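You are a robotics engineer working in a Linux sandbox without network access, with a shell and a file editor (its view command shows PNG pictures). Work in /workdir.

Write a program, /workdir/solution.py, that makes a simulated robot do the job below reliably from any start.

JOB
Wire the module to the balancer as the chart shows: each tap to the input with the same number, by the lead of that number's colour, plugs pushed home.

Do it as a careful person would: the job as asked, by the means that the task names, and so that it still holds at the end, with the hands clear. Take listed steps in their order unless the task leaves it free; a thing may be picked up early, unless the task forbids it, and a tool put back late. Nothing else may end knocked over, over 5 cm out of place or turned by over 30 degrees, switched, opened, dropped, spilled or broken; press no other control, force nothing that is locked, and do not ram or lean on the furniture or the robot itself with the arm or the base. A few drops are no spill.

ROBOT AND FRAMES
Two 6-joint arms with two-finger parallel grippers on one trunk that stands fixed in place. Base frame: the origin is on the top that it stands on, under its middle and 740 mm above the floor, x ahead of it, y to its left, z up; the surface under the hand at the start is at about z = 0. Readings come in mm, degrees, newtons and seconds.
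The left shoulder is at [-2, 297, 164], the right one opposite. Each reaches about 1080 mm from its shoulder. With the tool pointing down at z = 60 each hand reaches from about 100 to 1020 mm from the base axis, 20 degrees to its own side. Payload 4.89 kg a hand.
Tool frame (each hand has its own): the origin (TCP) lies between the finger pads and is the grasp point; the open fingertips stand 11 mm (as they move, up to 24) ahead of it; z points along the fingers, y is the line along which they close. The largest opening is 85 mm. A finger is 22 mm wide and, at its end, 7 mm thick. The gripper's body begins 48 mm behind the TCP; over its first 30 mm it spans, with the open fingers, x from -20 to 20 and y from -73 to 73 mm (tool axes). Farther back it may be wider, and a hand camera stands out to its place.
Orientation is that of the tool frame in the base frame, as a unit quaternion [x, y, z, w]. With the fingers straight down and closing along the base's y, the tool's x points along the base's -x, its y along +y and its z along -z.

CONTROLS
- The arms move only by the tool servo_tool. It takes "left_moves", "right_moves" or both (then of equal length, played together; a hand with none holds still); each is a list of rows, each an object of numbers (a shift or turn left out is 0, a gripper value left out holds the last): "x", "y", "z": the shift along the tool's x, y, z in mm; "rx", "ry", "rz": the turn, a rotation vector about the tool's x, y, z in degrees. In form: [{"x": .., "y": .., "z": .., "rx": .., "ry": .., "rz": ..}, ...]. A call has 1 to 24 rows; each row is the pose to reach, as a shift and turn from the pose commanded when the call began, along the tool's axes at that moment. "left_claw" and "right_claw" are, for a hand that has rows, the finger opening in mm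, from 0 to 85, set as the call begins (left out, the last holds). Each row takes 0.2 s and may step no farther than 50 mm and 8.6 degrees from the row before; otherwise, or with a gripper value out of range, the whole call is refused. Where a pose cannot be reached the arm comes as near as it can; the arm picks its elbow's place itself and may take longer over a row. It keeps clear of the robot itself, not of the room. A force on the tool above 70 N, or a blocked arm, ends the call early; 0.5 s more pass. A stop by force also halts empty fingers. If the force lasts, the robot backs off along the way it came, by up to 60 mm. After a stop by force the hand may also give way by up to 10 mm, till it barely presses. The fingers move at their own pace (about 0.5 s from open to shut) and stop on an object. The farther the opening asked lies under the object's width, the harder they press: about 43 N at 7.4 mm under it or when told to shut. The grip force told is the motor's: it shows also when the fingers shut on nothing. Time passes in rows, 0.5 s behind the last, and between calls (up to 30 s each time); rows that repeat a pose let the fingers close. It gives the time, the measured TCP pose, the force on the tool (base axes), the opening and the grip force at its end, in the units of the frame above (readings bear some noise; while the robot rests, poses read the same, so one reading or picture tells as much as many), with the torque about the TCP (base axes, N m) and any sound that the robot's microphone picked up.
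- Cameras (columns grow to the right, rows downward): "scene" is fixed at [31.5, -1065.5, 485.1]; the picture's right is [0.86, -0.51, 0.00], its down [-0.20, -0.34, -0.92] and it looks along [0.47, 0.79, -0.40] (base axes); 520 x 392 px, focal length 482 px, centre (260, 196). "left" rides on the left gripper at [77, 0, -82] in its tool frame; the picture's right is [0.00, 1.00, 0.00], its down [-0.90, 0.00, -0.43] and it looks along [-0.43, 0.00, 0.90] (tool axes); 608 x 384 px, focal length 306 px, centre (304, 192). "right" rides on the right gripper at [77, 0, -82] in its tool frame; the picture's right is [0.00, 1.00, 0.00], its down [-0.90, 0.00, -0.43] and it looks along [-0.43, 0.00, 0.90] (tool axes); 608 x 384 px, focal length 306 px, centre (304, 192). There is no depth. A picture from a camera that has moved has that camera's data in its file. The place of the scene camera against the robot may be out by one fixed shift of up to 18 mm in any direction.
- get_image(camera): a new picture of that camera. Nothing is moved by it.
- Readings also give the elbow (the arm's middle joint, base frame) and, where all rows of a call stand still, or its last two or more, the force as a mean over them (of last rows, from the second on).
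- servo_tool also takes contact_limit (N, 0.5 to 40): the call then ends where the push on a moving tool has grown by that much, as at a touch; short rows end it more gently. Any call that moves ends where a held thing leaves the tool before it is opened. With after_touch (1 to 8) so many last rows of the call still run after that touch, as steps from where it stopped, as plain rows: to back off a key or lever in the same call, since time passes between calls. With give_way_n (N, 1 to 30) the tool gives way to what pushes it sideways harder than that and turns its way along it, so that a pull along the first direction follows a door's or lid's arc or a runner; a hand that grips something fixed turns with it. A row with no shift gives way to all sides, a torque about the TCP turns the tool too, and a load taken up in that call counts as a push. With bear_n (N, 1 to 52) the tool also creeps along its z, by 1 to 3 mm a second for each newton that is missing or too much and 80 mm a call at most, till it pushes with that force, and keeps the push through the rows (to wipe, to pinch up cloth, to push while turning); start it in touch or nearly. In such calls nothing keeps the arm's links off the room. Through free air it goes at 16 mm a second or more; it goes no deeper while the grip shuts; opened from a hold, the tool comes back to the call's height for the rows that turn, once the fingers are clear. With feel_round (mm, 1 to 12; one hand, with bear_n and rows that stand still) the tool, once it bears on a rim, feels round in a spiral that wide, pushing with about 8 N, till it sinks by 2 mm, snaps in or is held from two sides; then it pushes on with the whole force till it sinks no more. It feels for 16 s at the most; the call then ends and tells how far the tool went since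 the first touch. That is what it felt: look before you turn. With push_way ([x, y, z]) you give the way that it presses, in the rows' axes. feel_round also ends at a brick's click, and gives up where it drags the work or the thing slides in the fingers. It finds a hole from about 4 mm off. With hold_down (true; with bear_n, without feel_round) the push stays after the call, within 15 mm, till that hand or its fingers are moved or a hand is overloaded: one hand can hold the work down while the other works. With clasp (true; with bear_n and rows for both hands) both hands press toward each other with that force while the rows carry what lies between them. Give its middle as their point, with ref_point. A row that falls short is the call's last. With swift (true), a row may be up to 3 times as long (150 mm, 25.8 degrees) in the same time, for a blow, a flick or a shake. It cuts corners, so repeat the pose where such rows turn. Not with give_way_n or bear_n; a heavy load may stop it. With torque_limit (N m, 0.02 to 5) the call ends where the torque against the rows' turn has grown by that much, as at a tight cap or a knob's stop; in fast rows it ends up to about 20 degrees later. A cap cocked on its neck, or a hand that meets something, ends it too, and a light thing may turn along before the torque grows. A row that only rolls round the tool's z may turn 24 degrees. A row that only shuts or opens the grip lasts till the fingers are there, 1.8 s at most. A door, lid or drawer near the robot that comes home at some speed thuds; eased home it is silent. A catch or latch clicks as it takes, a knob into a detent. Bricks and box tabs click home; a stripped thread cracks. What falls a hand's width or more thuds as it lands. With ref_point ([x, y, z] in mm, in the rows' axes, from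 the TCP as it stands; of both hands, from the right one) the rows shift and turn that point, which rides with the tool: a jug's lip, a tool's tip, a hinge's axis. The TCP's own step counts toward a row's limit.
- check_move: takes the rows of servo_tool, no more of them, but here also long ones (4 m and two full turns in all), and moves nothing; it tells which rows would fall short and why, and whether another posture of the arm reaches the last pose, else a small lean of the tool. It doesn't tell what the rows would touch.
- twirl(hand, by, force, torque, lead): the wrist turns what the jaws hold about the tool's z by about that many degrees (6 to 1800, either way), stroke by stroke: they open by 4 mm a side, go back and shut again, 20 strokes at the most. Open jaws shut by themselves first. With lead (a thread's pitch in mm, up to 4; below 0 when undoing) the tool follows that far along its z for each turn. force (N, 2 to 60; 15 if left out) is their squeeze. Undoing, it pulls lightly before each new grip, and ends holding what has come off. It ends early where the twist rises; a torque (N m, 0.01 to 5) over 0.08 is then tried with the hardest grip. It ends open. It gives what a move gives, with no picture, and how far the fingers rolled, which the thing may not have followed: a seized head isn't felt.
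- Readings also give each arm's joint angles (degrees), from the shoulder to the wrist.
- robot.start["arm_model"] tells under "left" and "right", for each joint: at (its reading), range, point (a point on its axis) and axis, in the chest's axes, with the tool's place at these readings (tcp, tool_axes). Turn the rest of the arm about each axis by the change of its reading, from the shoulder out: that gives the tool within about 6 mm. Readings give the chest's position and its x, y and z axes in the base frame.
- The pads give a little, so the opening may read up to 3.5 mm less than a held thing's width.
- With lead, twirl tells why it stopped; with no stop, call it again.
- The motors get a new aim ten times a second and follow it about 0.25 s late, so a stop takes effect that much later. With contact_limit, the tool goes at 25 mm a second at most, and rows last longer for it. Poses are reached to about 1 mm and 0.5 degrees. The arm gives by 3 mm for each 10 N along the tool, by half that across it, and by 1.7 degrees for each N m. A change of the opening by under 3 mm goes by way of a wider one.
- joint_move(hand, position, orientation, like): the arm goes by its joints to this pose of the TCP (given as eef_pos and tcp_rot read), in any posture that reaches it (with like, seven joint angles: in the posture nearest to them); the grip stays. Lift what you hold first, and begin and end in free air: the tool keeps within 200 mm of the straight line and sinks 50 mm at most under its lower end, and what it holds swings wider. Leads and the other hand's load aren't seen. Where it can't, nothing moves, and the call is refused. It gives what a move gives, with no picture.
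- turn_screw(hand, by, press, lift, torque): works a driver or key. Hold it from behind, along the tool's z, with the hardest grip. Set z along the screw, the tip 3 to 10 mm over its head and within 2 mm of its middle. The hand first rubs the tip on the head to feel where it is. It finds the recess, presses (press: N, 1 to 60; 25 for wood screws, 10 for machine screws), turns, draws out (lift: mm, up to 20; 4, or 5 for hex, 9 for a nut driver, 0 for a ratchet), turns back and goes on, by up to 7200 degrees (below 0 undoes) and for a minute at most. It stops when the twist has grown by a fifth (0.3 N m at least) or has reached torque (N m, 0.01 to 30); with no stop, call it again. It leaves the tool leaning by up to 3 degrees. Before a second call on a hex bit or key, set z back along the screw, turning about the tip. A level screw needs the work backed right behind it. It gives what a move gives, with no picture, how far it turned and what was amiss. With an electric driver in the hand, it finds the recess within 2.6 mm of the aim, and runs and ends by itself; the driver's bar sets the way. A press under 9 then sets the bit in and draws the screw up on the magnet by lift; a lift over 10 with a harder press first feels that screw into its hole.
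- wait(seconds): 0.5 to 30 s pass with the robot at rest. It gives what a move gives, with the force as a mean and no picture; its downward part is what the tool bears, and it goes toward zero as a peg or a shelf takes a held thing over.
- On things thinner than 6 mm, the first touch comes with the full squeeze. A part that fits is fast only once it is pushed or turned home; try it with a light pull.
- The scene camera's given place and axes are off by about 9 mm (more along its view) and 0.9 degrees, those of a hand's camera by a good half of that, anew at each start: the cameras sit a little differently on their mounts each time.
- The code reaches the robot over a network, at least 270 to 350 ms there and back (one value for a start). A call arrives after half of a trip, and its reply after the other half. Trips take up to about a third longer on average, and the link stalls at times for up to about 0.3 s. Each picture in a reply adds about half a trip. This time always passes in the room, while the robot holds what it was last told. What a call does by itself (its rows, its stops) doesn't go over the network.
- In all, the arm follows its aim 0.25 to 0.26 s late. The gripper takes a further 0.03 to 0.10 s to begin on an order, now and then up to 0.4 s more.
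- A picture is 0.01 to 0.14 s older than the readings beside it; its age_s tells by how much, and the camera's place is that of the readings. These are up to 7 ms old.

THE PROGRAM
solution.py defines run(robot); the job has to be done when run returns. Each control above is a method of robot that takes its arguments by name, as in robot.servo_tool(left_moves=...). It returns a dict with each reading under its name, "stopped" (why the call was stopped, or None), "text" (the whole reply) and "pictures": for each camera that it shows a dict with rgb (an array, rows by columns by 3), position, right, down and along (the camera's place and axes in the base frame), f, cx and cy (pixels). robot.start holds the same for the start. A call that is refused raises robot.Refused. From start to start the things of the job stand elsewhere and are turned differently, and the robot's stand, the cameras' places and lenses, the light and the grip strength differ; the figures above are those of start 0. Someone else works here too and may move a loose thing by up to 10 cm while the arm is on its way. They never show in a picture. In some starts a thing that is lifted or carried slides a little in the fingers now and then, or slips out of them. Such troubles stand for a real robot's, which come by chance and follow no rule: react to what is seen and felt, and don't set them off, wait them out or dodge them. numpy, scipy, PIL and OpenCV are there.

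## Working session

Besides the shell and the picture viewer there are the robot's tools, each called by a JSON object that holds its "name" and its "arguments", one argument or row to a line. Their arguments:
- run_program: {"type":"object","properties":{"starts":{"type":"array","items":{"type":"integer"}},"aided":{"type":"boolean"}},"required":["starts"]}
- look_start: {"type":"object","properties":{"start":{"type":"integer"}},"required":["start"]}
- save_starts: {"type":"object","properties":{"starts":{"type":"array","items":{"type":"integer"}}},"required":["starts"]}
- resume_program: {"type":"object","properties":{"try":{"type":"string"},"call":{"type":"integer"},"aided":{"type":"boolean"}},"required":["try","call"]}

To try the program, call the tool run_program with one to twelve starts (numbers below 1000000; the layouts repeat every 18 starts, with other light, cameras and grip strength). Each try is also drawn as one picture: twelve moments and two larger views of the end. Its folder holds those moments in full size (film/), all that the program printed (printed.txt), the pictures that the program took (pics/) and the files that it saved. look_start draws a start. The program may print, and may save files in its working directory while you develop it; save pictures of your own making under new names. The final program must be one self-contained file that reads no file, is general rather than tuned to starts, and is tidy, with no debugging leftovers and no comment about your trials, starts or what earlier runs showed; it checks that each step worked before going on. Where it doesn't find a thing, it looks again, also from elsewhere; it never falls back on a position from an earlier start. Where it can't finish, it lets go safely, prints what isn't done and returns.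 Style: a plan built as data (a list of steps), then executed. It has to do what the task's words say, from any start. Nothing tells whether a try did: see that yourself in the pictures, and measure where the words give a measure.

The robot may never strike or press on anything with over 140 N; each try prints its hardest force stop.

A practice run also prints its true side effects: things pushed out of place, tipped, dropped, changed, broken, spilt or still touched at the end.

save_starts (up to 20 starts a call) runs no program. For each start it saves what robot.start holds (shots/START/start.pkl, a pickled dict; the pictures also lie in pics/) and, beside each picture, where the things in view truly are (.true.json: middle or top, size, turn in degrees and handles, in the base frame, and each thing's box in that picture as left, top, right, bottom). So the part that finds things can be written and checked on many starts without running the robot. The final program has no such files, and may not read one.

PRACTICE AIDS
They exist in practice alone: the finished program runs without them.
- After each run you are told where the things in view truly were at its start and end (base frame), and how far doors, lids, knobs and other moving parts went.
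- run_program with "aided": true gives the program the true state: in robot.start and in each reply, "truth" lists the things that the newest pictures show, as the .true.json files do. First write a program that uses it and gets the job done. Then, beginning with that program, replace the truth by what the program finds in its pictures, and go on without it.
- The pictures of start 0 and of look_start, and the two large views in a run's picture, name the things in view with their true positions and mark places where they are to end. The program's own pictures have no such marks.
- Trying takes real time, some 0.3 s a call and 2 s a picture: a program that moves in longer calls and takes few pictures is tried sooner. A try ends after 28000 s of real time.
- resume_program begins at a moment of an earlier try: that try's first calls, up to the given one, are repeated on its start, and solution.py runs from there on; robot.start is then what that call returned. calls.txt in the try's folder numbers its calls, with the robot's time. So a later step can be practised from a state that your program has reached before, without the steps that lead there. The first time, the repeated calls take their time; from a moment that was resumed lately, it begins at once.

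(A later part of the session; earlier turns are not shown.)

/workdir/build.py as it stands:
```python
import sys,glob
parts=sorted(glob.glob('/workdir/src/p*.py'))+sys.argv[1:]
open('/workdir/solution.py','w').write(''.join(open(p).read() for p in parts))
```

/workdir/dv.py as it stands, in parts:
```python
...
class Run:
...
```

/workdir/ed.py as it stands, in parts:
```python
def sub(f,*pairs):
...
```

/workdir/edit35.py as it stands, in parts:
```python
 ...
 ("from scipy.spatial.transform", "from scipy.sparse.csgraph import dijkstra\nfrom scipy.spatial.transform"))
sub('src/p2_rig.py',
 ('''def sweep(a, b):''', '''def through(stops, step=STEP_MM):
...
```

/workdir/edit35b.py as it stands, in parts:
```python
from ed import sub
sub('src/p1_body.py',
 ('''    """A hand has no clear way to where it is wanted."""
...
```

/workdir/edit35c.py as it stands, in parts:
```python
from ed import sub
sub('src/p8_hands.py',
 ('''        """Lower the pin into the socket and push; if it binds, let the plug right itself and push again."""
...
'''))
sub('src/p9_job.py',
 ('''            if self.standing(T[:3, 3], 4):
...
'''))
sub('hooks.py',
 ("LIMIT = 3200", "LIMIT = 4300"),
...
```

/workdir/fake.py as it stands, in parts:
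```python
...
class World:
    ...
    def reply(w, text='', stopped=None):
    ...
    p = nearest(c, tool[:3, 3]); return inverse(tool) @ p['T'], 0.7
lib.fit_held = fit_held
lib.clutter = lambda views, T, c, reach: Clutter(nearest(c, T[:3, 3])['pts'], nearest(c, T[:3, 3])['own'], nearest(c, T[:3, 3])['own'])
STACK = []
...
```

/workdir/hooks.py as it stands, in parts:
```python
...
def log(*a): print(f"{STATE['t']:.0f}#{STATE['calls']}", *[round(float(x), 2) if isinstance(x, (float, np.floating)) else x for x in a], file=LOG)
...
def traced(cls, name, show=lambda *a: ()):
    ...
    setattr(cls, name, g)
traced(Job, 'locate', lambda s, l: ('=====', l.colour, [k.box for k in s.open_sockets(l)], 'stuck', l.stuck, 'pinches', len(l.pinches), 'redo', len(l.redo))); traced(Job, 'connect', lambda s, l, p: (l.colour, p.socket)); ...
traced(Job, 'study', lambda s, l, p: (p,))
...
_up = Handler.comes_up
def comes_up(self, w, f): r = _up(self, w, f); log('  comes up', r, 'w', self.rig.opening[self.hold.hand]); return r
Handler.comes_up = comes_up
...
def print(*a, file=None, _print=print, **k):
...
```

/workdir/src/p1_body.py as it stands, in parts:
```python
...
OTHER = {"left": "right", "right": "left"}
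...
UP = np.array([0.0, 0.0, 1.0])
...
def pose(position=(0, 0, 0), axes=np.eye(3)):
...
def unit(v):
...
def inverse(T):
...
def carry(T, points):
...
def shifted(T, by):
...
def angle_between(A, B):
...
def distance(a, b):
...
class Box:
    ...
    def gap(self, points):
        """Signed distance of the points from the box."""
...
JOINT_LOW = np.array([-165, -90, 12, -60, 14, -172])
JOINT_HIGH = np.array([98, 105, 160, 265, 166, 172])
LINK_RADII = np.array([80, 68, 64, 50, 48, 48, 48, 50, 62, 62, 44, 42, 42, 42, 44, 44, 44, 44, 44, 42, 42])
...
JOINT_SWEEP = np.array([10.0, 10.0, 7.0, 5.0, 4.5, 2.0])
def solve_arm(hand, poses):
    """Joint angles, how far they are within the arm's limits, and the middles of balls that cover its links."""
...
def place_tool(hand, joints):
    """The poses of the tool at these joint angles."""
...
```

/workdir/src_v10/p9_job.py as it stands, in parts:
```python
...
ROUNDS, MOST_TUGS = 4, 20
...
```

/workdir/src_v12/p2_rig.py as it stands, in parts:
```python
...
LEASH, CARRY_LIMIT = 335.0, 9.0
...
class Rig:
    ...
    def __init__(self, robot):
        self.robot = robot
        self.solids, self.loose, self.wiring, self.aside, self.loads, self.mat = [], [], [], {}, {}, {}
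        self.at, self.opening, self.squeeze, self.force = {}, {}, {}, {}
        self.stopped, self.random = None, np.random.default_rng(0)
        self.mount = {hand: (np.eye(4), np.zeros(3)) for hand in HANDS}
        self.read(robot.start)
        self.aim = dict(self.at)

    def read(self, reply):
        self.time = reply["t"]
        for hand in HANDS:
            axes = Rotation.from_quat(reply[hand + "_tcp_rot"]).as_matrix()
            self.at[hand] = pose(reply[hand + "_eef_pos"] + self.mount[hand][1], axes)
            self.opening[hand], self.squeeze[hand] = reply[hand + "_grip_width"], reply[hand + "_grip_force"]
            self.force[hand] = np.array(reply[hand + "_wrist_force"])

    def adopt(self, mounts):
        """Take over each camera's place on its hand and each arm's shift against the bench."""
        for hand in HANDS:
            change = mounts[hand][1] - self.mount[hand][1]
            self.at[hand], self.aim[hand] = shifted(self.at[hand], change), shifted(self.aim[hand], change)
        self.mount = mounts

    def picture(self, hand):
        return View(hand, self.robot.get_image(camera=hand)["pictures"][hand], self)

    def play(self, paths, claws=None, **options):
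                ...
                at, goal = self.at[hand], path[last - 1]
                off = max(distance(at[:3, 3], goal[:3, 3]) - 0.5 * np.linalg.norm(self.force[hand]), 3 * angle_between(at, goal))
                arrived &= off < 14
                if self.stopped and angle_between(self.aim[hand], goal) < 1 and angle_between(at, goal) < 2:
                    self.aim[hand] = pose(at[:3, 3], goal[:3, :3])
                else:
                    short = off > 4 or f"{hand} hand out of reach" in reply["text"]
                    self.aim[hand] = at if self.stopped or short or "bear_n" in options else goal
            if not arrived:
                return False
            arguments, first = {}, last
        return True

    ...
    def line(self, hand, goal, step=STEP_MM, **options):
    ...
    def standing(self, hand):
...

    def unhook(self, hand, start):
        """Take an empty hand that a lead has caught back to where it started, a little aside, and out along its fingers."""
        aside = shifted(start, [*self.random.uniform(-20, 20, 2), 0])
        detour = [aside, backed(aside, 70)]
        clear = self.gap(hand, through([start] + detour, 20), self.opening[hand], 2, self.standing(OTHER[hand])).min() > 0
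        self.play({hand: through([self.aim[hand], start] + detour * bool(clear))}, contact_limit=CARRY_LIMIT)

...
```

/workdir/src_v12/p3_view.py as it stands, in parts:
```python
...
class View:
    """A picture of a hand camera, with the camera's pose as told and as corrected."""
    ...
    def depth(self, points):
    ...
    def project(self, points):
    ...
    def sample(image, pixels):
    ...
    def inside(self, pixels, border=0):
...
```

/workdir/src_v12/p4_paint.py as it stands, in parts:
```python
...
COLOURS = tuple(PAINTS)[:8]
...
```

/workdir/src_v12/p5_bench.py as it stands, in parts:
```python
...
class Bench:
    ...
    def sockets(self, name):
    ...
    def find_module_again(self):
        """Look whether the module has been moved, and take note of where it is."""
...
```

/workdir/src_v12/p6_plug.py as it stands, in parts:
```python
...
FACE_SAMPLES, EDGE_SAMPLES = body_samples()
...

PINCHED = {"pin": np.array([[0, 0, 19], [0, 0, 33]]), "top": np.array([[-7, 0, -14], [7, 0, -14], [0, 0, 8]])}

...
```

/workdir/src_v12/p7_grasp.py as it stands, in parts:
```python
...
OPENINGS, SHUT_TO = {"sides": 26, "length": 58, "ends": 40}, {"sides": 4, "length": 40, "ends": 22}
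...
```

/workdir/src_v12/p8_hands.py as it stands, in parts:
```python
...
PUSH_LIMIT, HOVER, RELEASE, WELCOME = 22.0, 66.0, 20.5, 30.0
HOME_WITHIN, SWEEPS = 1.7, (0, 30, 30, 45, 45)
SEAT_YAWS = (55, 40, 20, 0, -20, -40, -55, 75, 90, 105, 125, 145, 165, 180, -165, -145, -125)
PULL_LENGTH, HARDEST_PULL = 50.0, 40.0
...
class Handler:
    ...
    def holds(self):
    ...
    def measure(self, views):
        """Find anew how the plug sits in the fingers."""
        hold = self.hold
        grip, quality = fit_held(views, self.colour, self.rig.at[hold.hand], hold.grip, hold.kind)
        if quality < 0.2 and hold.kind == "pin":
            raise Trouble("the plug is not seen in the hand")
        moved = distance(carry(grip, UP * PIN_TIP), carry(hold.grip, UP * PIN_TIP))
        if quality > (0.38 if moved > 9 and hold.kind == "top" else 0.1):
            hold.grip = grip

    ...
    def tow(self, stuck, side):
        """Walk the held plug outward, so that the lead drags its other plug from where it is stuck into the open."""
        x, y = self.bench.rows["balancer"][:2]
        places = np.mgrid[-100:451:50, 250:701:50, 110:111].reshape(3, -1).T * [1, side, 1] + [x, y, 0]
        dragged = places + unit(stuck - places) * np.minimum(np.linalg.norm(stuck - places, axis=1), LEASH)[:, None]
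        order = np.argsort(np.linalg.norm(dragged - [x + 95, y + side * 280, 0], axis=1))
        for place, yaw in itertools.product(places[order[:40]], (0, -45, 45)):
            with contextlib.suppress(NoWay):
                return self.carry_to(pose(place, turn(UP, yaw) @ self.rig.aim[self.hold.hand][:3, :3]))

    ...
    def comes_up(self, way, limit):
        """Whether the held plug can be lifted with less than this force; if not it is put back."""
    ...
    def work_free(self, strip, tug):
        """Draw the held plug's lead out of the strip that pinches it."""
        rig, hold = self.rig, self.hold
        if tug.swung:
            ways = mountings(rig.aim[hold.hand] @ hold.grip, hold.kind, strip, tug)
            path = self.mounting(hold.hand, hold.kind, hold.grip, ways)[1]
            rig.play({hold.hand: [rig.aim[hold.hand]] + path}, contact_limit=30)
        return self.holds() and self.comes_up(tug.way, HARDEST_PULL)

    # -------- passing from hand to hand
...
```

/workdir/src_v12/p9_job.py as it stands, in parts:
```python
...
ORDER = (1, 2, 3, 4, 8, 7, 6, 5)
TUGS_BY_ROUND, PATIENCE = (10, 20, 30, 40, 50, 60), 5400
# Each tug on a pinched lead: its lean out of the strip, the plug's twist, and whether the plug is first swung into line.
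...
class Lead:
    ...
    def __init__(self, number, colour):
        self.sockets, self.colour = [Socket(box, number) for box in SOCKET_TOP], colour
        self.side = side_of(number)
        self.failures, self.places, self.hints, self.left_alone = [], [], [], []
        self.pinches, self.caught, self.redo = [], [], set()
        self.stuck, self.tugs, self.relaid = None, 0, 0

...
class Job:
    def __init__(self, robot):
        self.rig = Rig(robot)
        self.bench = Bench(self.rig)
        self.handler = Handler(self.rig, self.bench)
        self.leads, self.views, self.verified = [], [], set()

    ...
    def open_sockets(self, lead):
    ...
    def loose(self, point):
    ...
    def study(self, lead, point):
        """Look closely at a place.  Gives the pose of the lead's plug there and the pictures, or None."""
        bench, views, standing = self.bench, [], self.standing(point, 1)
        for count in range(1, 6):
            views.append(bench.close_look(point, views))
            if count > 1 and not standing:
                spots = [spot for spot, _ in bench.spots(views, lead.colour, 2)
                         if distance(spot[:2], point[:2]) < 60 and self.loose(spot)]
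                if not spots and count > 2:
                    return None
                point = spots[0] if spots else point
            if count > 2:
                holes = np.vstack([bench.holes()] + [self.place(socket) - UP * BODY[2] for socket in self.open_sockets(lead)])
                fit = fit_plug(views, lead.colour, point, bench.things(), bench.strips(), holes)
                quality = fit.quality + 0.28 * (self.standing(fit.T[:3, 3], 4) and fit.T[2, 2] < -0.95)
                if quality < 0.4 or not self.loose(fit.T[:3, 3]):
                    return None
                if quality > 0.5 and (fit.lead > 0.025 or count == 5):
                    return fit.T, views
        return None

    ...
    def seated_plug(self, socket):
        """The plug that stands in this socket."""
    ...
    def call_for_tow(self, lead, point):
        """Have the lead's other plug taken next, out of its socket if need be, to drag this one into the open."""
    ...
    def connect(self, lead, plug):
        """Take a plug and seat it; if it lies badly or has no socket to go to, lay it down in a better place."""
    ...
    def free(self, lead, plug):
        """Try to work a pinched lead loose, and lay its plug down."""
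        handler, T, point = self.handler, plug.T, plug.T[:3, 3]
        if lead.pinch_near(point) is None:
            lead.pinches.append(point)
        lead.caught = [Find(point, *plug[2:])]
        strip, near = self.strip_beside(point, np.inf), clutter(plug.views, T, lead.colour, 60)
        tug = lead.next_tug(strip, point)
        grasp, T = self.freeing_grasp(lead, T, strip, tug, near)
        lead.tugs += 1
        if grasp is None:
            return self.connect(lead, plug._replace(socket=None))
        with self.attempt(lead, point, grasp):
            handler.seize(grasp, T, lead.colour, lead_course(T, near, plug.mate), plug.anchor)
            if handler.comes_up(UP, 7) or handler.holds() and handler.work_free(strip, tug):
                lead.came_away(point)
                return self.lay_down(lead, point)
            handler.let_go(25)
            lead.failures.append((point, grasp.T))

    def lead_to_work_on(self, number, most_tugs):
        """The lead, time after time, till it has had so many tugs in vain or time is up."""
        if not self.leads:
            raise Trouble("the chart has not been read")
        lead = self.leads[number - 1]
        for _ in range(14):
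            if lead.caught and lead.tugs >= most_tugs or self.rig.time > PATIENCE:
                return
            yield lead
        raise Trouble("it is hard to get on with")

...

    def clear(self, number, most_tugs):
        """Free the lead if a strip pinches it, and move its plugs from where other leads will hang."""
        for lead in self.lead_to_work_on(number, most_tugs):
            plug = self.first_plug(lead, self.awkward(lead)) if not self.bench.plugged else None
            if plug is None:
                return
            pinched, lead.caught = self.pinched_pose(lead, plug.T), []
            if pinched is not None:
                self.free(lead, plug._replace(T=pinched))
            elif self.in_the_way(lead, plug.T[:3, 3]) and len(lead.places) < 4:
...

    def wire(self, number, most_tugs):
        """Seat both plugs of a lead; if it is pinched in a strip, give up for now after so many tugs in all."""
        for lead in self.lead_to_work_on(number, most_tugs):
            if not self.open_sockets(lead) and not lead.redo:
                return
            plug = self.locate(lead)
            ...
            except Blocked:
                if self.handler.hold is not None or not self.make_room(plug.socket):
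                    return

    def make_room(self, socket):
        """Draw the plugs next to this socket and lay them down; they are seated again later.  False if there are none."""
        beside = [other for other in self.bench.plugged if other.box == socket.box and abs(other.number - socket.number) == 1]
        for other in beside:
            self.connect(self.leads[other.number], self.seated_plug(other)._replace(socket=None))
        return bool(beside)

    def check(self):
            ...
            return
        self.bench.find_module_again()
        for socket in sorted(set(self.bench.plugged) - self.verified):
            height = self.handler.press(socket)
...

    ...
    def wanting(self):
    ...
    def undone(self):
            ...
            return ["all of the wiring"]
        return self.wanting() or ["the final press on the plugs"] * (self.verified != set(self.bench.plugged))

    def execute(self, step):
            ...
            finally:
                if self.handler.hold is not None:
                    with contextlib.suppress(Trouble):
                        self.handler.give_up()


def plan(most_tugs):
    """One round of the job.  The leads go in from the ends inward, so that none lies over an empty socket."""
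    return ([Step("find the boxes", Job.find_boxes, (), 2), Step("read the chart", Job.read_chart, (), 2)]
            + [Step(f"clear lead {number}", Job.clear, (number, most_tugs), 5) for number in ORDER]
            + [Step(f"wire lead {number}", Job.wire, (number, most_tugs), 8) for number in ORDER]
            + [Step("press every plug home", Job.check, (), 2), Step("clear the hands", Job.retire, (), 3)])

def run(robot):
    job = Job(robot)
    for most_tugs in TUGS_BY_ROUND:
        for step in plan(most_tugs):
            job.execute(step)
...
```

```bash
cd /workdir
cat > e35.py <<'E'
from ed import sub
sub('src/p1_body.py', ('[98, 105, 160,', '[98, 105, 157.5,'))
sub('src/p2_rig.py',
("self.stopped, self.random = None, np.random.default_rng(0)", "self.stopped, self.pops, self.random = None, 0, np.random.default_rng(0)"),
('''        self.time = reply["t"]
''', '''        self.time = reply["t"]
        self.listen(reply)
'''),
('''    def adopt(self, mounts):''', '''    def listen(self, reply):
        """Count the sounds of plugs that come out of their sockets."""
        self.pops += any(line.startswith("heard") and "pop" in line for line in reply.get("text", "").splitlines())

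    def adopt(self, mounts):'''),
('''        return View(hand, self.robot.get_image(camera=hand)["pictures"][hand], self)
''', '''        reply = self.robot.get_image(camera=hand)
        self.listen(reply)
        return View(hand, reply["pictures"][hand], self)
'''),
('''            if not arrived:
                return False
        if claw is not None and not early:''', '''            if not arrived:
                self.ease(hand)
                return False
        if claw is not None and not early:'''),
('''    def unhook(self, hand, start):''', '''    def ease(self, hand):
        """Move an arm that has fallen short a little, whichever way gives it the most room."""
        here = self.aim[hand]
        poses = place_tool(hand, solve_arm(hand, here)[0] + self.random.normal(size=(80, 6)) * 20 / JOINT_SWEEP)
        room = self.gap(hand, poses, self.opening[hand], 4, self.standing(OTHER[hand]))
        merit = np.minimum(room, 60) + np.minimum(poses[:, 2, 3] - here[2, 3], 0) + self.random.uniform(0, 6, len(poses))
        self.line(hand, poses[merit.argmax()], contact_limit=CARRY_LIMIT)

    def unhook(self, hand, start):'''))
sub('src/p6_plug.py',
('''PINCHED = {''', '''def colour_of(views, T):
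    """The colour that the pictures show most on the body of a plug in this pose."""
    shares, axes = np.zeros(len(COLOURS)), FACE_SAMPLES[:, 3].astype(int)
    for view in views:
        toward = unit(carry(inverse(T), view.eye))
        points = carry(T, FACE_SAMPLES[:, :3] * np.sign(toward))
        pixels = view.project(points)
        seen = view.inside(pixels) & (view.depth(points) < view.sample(view.known_depth, pixels) + 3)
        shares += (seen * FACE_SAMPLES[:, 4] * np.abs(toward)[axes]) @ view.sample(view.shares, pixels)[:, :len(COLOURS)]
    return COLOURS[shares.argmax()]


PINCHED = {'''))
E
python3 e35.py && python3 build.py && cat src/p3_view.py && cat > t64.py <<'E'
import sys
from dv import *
bad=n=0
for name in sys.argv[1:]:
    r = Run(name); cache = {}
    for f in r.fits:
        if f['what']=='held' and f['kind']=='top' or f['q'] < (0.2 if f['T'][2,2]<-0.95 or f['what']=='held' else 0.4): continue
        vs = [cache.get(n) or cache.setdefault(n, r.view(n)) for n in f['views']]
        c=colour_of(vs,f['T']); n+=1
        if c!=f['colour']: print(name,f['what'],f['colour'],'->',c,round(f['q'],2),f['views'],f['T'][:3,3].round())
        if len(cache) > 12: cache = {k: cache[k] for k in f['views']}
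print(n)
E
(python3 t64.py 035_start74 035_start75 035_start77 035_start80 035_start81 & python3 t64.py 035_start82 035_start83 035_start84 035_start85 035_start87 035_start89; wait)
```

```text
# ---------------------------------------------------------------- pictures

MAT_PAINT = np.array([0.80, 1.0, 1.155])
CAMERA_IN_TOOL = pose([77, 0, -82], frame([-0.43, 0, 0.90], np.array([0.0, 1.0, 0.0])))


class View:
    """A picture of a hand camera, with the camera's pose as told and as corrected."""

    def __init__(self, hand, picture, rig):
        self.hand, self.rgb, self.f = hand, np.asarray(picture["rgb"]), picture["f"]
        self.middle = np.array([picture["cx"], picture["cy"]]) - 0.5
        axes = np.column_stack([picture["right"], picture["down"], picture["along"]])
        self.told = pose(picture["position"], Rotation.from_matrix(axes).as_matrix())
        self.tools = {h: (rig.at[h], rig.opening[h]) for h in HANDS}
        self.mat = rig.mat.get(hand, np.median(self.rgb[:240:4, ::4], axis=(0, 1)))
        self.correct(*rig.mount[hand])

    def correct(self, mount, shift):
        self.T = self.told @ mount
        self.move(shift)

    def move(self, by):
        self.T = shifted(self.T, by)
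        self.eye = self.T[:3, 3]

    def depth(self, points):
        return (points - self.eye) @ self.T[:3, 2]

    def project(self, points):
        local = (points - self.eye) @ self.T[:3, :3]
        return local[..., :2] / np.maximum(local[..., 2:], 1.0) * self.f + self.middle

    def rays(self, pixels):
        flat = (np.asarray(pixels) - self.middle) / self.f
        return unit(np.concatenate([flat, np.ones_like(flat[..., :1])], axis=-1) @ self.T[:3, :3].T)

    def on_level(self, pixels, z):
        rays = self.rays(pixels)
        return self.eye + rays * (z - self.eye[2]) / np.minimum(rays[..., 2:], -1e-3)

    @staticmethod
    def sample(image, pixels):
        columns, rows = (np.clip(pixels[..., k] + 0.5, 0, image.shape[1 - k] - 1).astype(np.intp) for k in (0, 1))
        return image[rows, columns]

    def sees(self, points, slack=2.0):
        """Which points are in the picture and not behind anything known."""
        pixels, depth = self.project(points), self.depth(points)
        return self.inside(pixels) & (depth > 20) & (depth < self.sample(self.known_depth, pixels) + slack)

    def inside(self, pixels, border=0):
        size = np.array(self.rgb.shape[1::-1])
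        return np.all((pixels >= border) & (pixels <= size - 1 - border), axis=-1)


def looking(eye, lean=0.0, yaw=0.0):
    """The tool pose that puts the camera at the eye; at lean 0 the camera looks straight down."""
    axes = turn(UP, yaw) @ turn([0, 1, 0], 25.5 - lean) @ DOWN
    return pose(eye - axes @ CAMERA_IN_TOOL[:3, 3], axes)


# ---------------------------------------------------------------- sockets

PITCH, RING = 31.0, 14.0
SOCKET_TOP = {"module": 100.0, "balancer": 55.0}


def socket_places(row, top):
    """The eight sockets of a row (x, y, yaw); number 1 is at the left end."""
    along = np.array([-np.sin(row[2]), np.cos(row[2]), 0])
    return np.array([row[0], row[1], top]) + np.outer(3.5 - np.arange(8), along) * PITCH


def find_rings(view):
    """Middles and diameters, in pixels, of the gold rings in a picture."""
    image = (view.rgb * (MAT_PAINT / view.mat)).astype(np.float32)
    gold = cv2.GaussianBlur(image[..., 0] - 0.7 * image[..., 2], (0, 0), 0.6)
    mask = (cv2.morphologyEx(gold, cv2.MORPH_TOPHAT, np.ones((55, 55), np.uint8)) > 0.3).astype(np.uint8)
    rings = []
    for contour in cv2.findContours(mask, cv2.RETR_EXTERNAL, cv2.CHAIN_APPROX_NONE)[0]:
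        left, top, width, height = cv2.boundingRect(contour)
        if not 14 <= len(contour) <= 190 or not view.inside(np.array([[left, top], [left + width, top + height]]), 5).all():
            continue
        _, (short, long), _ = cv2.fitEllipse(contour)
        if not short > 0.5 * long or abs(cv2.contourArea(contour) / (np.pi * short * long / 4) - 1) > 0.08:
            continue
        window = np.s_[top - 4:top + height + 4, left - 4:left + width + 4]
        fill = cv2.drawContours(np.zeros_like(mask[window]), [contour - [left - 4, top - 4]], -1, 1, -1)
        near, far = (cv2.dilate(fill, np.ones((k, k), np.uint8)) for k in (5, 7))
        ground, level = np.median(gold[window][far > near]), np.median(gold[window][(fill & mask[window]) > 0])
        weight = np.clip(((gold[window] - ground) / max(level - ground, 0.1) - 0.2) / 0.6, 0, 1) * near
        weight[cv2.erode(fill, np.ones((3, 3), np.uint8)) > 0] = 1
        m = cv2.moments(weight.astype(np.float32))
        middle = np.array([m["m10"], m["m01"]]) / m["m00"]
        red = image[window][..., 0]
        if view.sample(red, middle) < 0.9 * np.percentile(red[fill > 0], 75):
            rings.append((*(middle + [left - 4, top - 4]), np.sqrt(4 * m["m00"] / np.pi)))
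    return np.array(rings).reshape(-1, 3)


def rings_on_level(view, top):
    """Where the rings of a picture lie if they are at this height; only those whose size fits."""
    rings = find_rings(view)
    places = view.on_level(rings[:, :2], top)
    slant = np.abs(view.rays(rings[:, :2])[:, 2]) * np.linalg.norm(places - view.eye, axis=1) / view.depth(places)
    size = rings[:, 2] * view.depth(places) / view.f / np.sqrt(slant)
    keep = np.abs(size / RING - 1) < 0.25
    return rings[keep, :2], places[keep]


def find_row(views, name, tolerance=6.0):
    """The row of eight sockets of the module or the balancer as (x, y, yaw), or None unless both ends are seen."""
    top = SOCKET_TOP[name]
    spots = []
    for view in views:
        pixels, places = rings_on_level(view, top)
        beside = view.project(places + [0, PITCH / 2, 0])
        keep = view.inside(beside)
        colour = (view.sample(view.rgb, beside[keep]) + 1.0) / view.mat
        teal = colour[:, 0] / colour[:, 1] < 1.12
        spots += list(places[keep][teal == (name == "balancer"), :2])
    spots, best = np.array(spots), (5.0, None)
    for a, b in itertools.permutations(spots, 2):
        length = distance(a, b)
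        if abs(length / (7 * PITCH) - 1) < 0.05 and a[1] - b[1] > 0.6 * length:
            row = np.append((a + b) / 2, np.arctan2(b[0] - a[0], a[1] - b[1]))
            between_ends = a + np.outer(np.arange(8) / 7, b - a)
            misses = np.linalg.norm(between_ends[:, None] - spots, axis=2).min(axis=1)
            score = np.maximum(1 - (misses / tolerance) ** 2, 0).sum()
            if score > best[0]:
                best = (score, row)
    return best[1]


def small_pose(values):
    return pose(values[:3], Rotation.from_rotvec(values[3:6], degrees=True).as_matrix())


def calibrate(views, rows):
    """Fit the camera mounts, the arms' shifts and both rows to the rings seen.  Gives them and the share of rings that fit."""
    values = np.concatenate([np.zeros(15)] + [rows[name] for name in SOCKET_TOP])
    doubt = np.array([6, 6, 8, 0.7, 0.7, 0.7] * 2 + [2, 2, 2]) * 4
    rings = [find_rings(view)[:, :2] for view in views]

    def unpack(values):
        mounts = {hand: (small_pose(values[6 * k:]), values[12:15] * SIDE[hand]) for k, hand in enumerate(HANDS)}
        return mounts, dict(zip(SOCKET_TOP, values[15:].reshape(2, 3)))

    def expected(values):
        mounts, rows = unpack(values)
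        places = np.vstack([socket_places(row, SOCKET_TOP[name]) for name, row in rows.items()])
        for view in views:
            view.correct(*mounts[view.hand])
        return [view.project(places) for view in views], [view.f / view.depth(places) for view in views]

    for reach in (14.0, 6.0, 2.0):
        pairs = []
        for seen, pixels, scale in zip(rings, *expected(values)):
            apart = np.linalg.norm(seen[:, None] - pixels, axis=2) / scale
            near = apart.min(axis=1) < reach
            pairs.append((seen[near], apart.argmin(axis=1)[near]))

        def misfit(values):
            errors = [(pixels[index] - seen).ravel() for (seen, index), pixels in zip(pairs, expected(values)[0])]
            return np.concatenate(errors + [values[:15] / doubt])

        values = least_squares(misfit, values, loss="soft_l1", f_scale=0.4, x_scale="jac", ftol=1e-4).x
    fitting = {hand: [] for hand in HANDS}
    for view, seen, pixels in zip(views, rings, expected(values)[0]):
        fitting[view.hand] += list(np.linalg.norm(seen[:, None] - pixels, axis=2).min(axis=1) < 1.5)
    return (*unpack(values), min(np.mean(fits) if len(fits) >= 24 else 0 for fits in fitting.values()))
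035_start75 fit brown -> orange 0.24 [117, 118, 119] [259. 258.  40.]
327
035_start85 fit green -> white 0.21 [216, 217, 218] [ 236. -254.   50.]
331
```

```bash
cd /workdir && grep -c "def colour_of\|def ease\|def listen" src/p2_rig.py src/p6_plug.py && cat > e36.py <<'E'
from ed import sub
sub('src/p8_hands.py',
('HOME_WITHIN, SWEEPS = 1.7, (0, 30, 30, 45, 45)', 'HOME_WITHIN, SWEEPS = 1.7, (0, 30, 30, 45)'),
('''        if quality < 0.2 and hold.kind == "pin":
''', '''        if hold.kind == "pin" and (quality < 0.2 or colour_of(views, self.rig.at[hold.hand] @ grip) != self.colour):
'''),
('''        dragged = places + unit(stuck - places) * np.minimum(np.linalg.norm(stuck - places, axis=1), LEASH)[:, None]
        order = np.argsort(np.linalg.norm(dragged - [x + 95, y + side * 280, 0], axis=1))
''', '''        spans = np.linalg.norm(stuck - places, axis=1)
        dragged = places + unit(stuck - places) * np.minimum(spans, LEASH)[:, None]
        order = np.argsort(np.linalg.norm(dragged - [x + 95, y + side * 280, 0], axis=1) + 2 * np.maximum(LEASH + 70 - spans, 0))
'''),
('''        """Draw the held plug's lead out of the strip that pinches it."""
''', '''        """Draw the held plug's lead out of the strip that pinches it: the tug's way, and then leaning to each side."""
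'''),
('''        return self.holds() and self.comes_up(tug.way, HARDEST_PULL)
''', '''        for way in [tug.way] + [unit(UP + side * strip.T[:3, axis]) for axis in (1, 0) for side in (-1, 1)]:
            clear = rig.gap(hold.hand, shifted(rig.aim[hold.hand], way * PULL_LENGTH), OPENINGS[hold.kind], -1)[0] > 0
            if clear and self.holds() and self.comes_up(way, HARDEST_PULL):
                return True
        return False
'''))
sub('src/p9_job.py',
('TUGS_BY_ROUND, PATIENCE = (10, 20, 30, 40, 50, 60), 5400', 'ROUNDS, EFFORT_PER_ROUND, PATIENCE = 14, 12, 6600'),
('self.stuck, self.tugs, self.relaid = None, 0, 0', 'self.stuck, self.tugs, self.effort, self.relaid = None, 0, 0, 0'),
('self.leads, self.views, self.verified = [], [], set()', 'self.leads, self.views, self.verified, self.pops = [], [], set(), 0'),
('''                if quality < 0.4 or not self.loose(fit.T[:3, 3]):''', '''                if quality < 0.4 or not self.loose(fit.T[:3, 3]) or colour_of(views, fit.T) != lead.colour:'''),
('''        lead.tugs += 1
''', '''        lead.tugs += 1
        lead.effort += 4 if grasp is None or grasp.merit < 0 else 1
'''),
('''    def lead_to_work_on(self, number, most_tugs):
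        """The lead, time after time, till it has had so many tugs in vain or time is up."""''',
'''    def lead_to_work_on(self, number, effort):
        """The lead, time after time, till so much effort has gone into freeing it in vain or time is up."""'''),
('if lead.caught and lead.tugs >= most_tugs or', 'if lead.caught and lead.effort >= effort or'),
('''    def clear(self, number, most_tugs):''', '''    def clear(self, number, effort):'''),
('''        for lead in self.lead_to_work_on(number, most_tugs):
            plug = self.first_plug''', '''        for lead in self.lead_to_work_on(number, effort):
            plug = self.first_plug'''),
('''    def wire(self, number, most_tugs):
        """Seat both plugs of a lead; if it is pinched in a strip, give up for now after so many tugs in all."""
        for lead in self.lead_to_work_on(number, most_tugs):''', '''    def wire(self, number, effort):
        """Seat both plugs of a lead; if it is pinched in a strip, leave it for a later round after so much effort in all."""
        for lead in self.lead_to_work_on(number, effort):'''),
('''                if self.handler.hold is not None or not self.make_room(plug.socket):
                    return
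''', '''                if self.handler.hold is not None:
                    raise
                self.make_room(lead, plug.socket)
'''),
('''    def make_room(self, socket):
        """Draw the plugs next to this socket and lay them down; they are seated again later.  False if there are none."""
        beside = [other for other in self.bench.plugged if other.box == socket.box and abs(other.number - socket.number) == 1]
        for other in beside:
            self.connect(self.leads[other.number], self.seated_plug(other)._replace(socket=None))
        return bool(beside)
''', '''    def make_room(self, lead, socket):
        """Leads get under a plug at this socket: have its own drawn straight, and take the plugs beside it out for now."""
        if lead.hints and len(self.open_sockets(lead)) == 1:
            self.call_for_tow(lead, lead.hints[0])
        for other in (socket._replace(number=socket.number + by) for by in (-1, 1)):
            if other in self.bench.plugged:
                self.connect(self.leads[other.number], self.seated_plug(other)._replace(socket=None))
'''),
('''        self.bench.find_module_again()
        for socket in sorted''', '''        if self.pops != self.rig.pops:
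            self.verified, self.pops = set(), self.rig.pops
        self.bench.find_module_again()
        for socket in sorted'''),
('''        return self.wanting() or ["the final press on the plugs"] * (self.verified != set(self.bench.plugged))''',
'''        pressed = self.verified == set(self.bench.plugged) and self.pops == self.rig.pops
        return self.wanting() or ([] if pressed else ["the final press on the plugs"])'''),
('def plan(most_tugs):', 'def plan(effort):'),
('Job.clear, (number, most_tugs), 5)', 'Job.clear, (number, effort), 5)'),
('Job.wire, (number, most_tugs), 8)', 'Job.wire, (number, effort), 8)'),
('''    for most_tugs in TUGS_BY_ROUND:
        for step in plan(most_tugs):''', '''    for count in range(1, ROUNDS + 1):
        for step in plan(count * EFFORT_PER_ROUND):'''))
sub('hooks.py', ("traced(Job, 'make_room', lambda s, k: (k,))", "traced(Job, 'make_room', lambda s, l, k: (k,)); traced(Rig, 'ease')"),
 ("log('  comes up', r,", "log('  comes up', r, w,"))
sub('fake.py', ("lib.fit_held = fit_held", "lib.fit_held = fit_held\nlib.colour_of = lambda views, T: min(W.plugs, key=lambda p: distance(p['T'][:3, 3], T[:3, 3]) + angle_between(p['T'], T))['colour']"))
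E
python3 e36.py && python3 build.py && grep -n "most_tugs" src/*.py; cat lib.py | head; (timeout 250 python3 fake.py 0 | uniq -c | tail -8 & timeout 250 python3 fake.py 9 | uniq -c | tail -8; wait)
```

```text
src/p2_rig.py:2
src/p6_plug.py:1
import glob as _g
for _p in sorted(_g.glob('/workdir/src/p*.py')): exec(compile(open(_p).read(),_p,'exec'))
      1 --- seed 0 [ 276. -199.]
      1 wire lead 3: the fingers shut to 0 mm
      1 All eight leads are wired.
      1 seed 0: ok 16 t 2069 pics 221 cpu 42 {'pin': 14, 'top': 4, 'lead': 2, 'body': 1, 'length': 1} {} {'travel': 10, 'park': 4, 'study': 9, 'choose': 9, 'connect': 28, 'inspect': 5, 'insert': 10, 'meetings': 4, 'hand_over': 6}
      1 --- seed 9 [225. -85.]
      1 206 SHORT left [ 170. -325.   63.] -8.0 119.0 295.0 ['free']
      1 209 SHORT left [ 176. -326.   41.] -8.0 124.0 320.0 ['free']
      1 211 SHORT left [ 173. -326.   49.] -8.0 121.0 308.0 ['free']
      1 213 SHORT left [ 173. -329.   41.] -8.0 119.0 307.0 ['free']
      1 wire lead 7: its plug cannot be taken where it lies
      1 All eight leads are wired.
      1 seed 9: ok 16 t 2402 pics 244 cpu 49 {'pin': 14, 'ends': 1, 'top': 4, 'body': 3, 'lead': 3} {'SHORT': 4} {'travel': 11, 'park': 6, 'study': 12, 'choose': 11, 'connect': 31, 'inspect': 4, 'insert': 9, 'meetings': 5, 'hand_over': 6}
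```

```bash
cd /workdir && cat hooks.py | head -60 && ls src
```

```text
import pickle, time, sys, re
LIMIT = 4300
np.set_printoptions(precision=1, suppress=True, linewidth=200)
LOG = open('log.txt', 'w', buffering=1); STATE = dict(t=0, truth=[], n=0, calls=0, tag='')
def log(*a): print(f"{STATE['t']:.0f}#{STATE['calls']}", *[round(float(x), 2) if isinstance(x, (float, np.floating)) else x for x in a], file=LOG)
def pack(v, tag):
    d = {k: x for k, x in v.__dict__.items() if k not in ('shares', 'known_depth', 'faces', 'rgb')}; d['png'] = cv2.imencode('.png', v.rgb)[1]; d['tag'] = tag; return d
class Spy:
    def __init__(s, robot): s.robot, s.start, s.Refused = robot, robot.start, robot.Refused
    def __getattr__(s, name):
        def call(**k):
            r = getattr(s.robot, name)(**k); STATE['calls'] += 1; STATE['t'] = r.get('t', STATE['t']); STATE['snaps'] = STATE.get('snaps', 0) + sum(l.count('snap') for l in r['text'].split('\n') if l.startswith('heard'))
            if r.get('truth'): STATE['truth'] = r['truth']
            if STATE['t'] > LIMIT: raise TimeoutError
            extra = [l[:230] for l in r['text'].split('\n') if l and not l.startswith(('t:', 'left_', 'right_', 'chest', 'stops so', 'hardest', 'left joints', 'right joints'))]
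            if 'out of reach' in r['text']:
                with open('reach.pkl', 'ab') as f: pickle.dump(dict(t=STATE['t'], text=extra, at={h: pose(r[h + '_eef_pos'], Rotation.from_quat(r[h + '_tcp_rot']).as_matrix()) for h in HANDS}, w={h: r[h + '_grip_width'] for h in HANDS}), f)
            if name != 'get_image' and extra:
                h = 'left' if 'left_moves' in k else 'right'
                log('   .', h[0], np.array(r[h + '_eef_pos']), 'F', r[h + '_wrist_force'], 'w', r[h + '_grip_width'], *[e.replace('the force on the tool changed by as much as was asked', 'LIMIT').split('; the commanded')[0] for e in extra])
            return r
        return call
def true_near(T, colour):
    c = carry(T, [0, 0, 9]); tr = STATE['truth']; tr = tr if isinstance(tr, list) else tr.get('things', [])
    P = [np.array(x['centre']) for x in tr if x['name'].startswith(colour + ' plug')]
    P = [p - c for p in P if distance(p, c) < 25]
    return ('true-est', P[0]) if P else ()
_look = Bench.look
def look(self, hand, T=None):
    v = _look(self, hand, T); v.n = STATE['n']; STATE['n'] += 1
    with open(f'view{v.n:03d}.pkl', 'wb') as f: pickle.dump(dict(pack(v, STATE['tag']), rows=dict(self.rows), t=STATE['t']), f)
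    return v
Bench.look = look
_fit_held = fit_held
def fit_held(views, colour, tool, grip, kind):
    g, q = _fit_held(views, colour, tool, grip, kind)
    log('  held', colour, kind, [v.n for v in views], 'q', q, 'tip moved', carry(g, [0, 0, 34]) - carry(grip, [0, 0, 34]), 'deg', angle_between(g, grip), *true_near(tool @ g, colour))
    with open('fits.pkl', 'ab') as f: pickle.dump(dict(what='held', views=[v.n for v in views], colour=colour, tool=tool, grip=grip, kind=kind, T=tool @ g, q=q), f)
    return g, q
_fit_plug = fit_plug
def fit_plug(views, colour, point, things, strips, holes):
    fit = _fit_plug(views, colour, point, things, strips, holes)
    log('  fit', colour, [v.n for v in views], fit.T[:3, 3], 'q', fit.quality, 'lead', fit.lead, 'pin z', fit.T[2, 2], 'boot z', fit.T[2, 0], 'root', min(s.gap(carry(fit.T, LEAD_ROOT)) for s in strips), *true_near(fit.T, colour))
    with open('fits.pkl', 'ab') as f: pickle.dump(dict(what='fit', views=[v.n for v in views], colour=colour, point=point, T=fit.T, q=fit.quality), f)
    return fit
_furnish = Bench.furnish
def furnish(self):
    _furnish(self); pickle.dump(dict(rows=self.rows, chart=self.chart, mounts=self.rig.mount, mat=self.rig.mat), open('bench.pkl', 'wb'))
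Bench.furnish = furnish
def traced(cls, name, show=lambda *a: ()):
    f = getattr(cls, name)
    def g(self, *a):
        STATE['tag'] = name; log(name, *show(self, *a))
        try: return f(self, *a)
        except Trouble as t: log('  TROUBLE in', name, ':', t); raise
    setattr(cls, name, g)
traced(Job, 'locate', lambda s, l: ('=====', l.colour, [k.box for k in s.open_sockets(l)], 'stuck', l.stuck, 'pinches', len(l.pinches), 'redo', len(l.redo))); traced(Job, 'connect', lambda s, l, p: (l.colour, p.socket)); traced(Job, 'free', lambda s, l, p: (l.colour, 'tug', l.tugs)); traced(Job, 'clear', lambda s, n, m: ('=====', n)); traced(Job, 'make_room', lambda s, l, k: (k,)); traced(Rig, 'ease'); traced(Job, 'seated_plug', lambda s, k: (k,)); traced(Rig, 'unhook')
traced(Job, 'study', lambda s, l, p: (p,))
p1_body.py
p2_rig.py
p3_view.py
p4_paint.py
p5_bench.py
p6_plug.py
p7_grasp.py
p8_hands.py
p9_job.py
```

```bash
cd /workdir && cp -r src src_v13 && sed -i 's/^LIMIT = 4300/LIMIT = 5600/' hooks.py && python3 build.py hooks.py && mkdir -p /tmp/sc && cd /tmp/sc && PYTHONPATH=/workdir:$PYTHONPATH python3 -c "import solution; print(solution.LIMIT)" && cd /workdir && wc -l solution.py
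```

```text
5600
2642 solution.py
```

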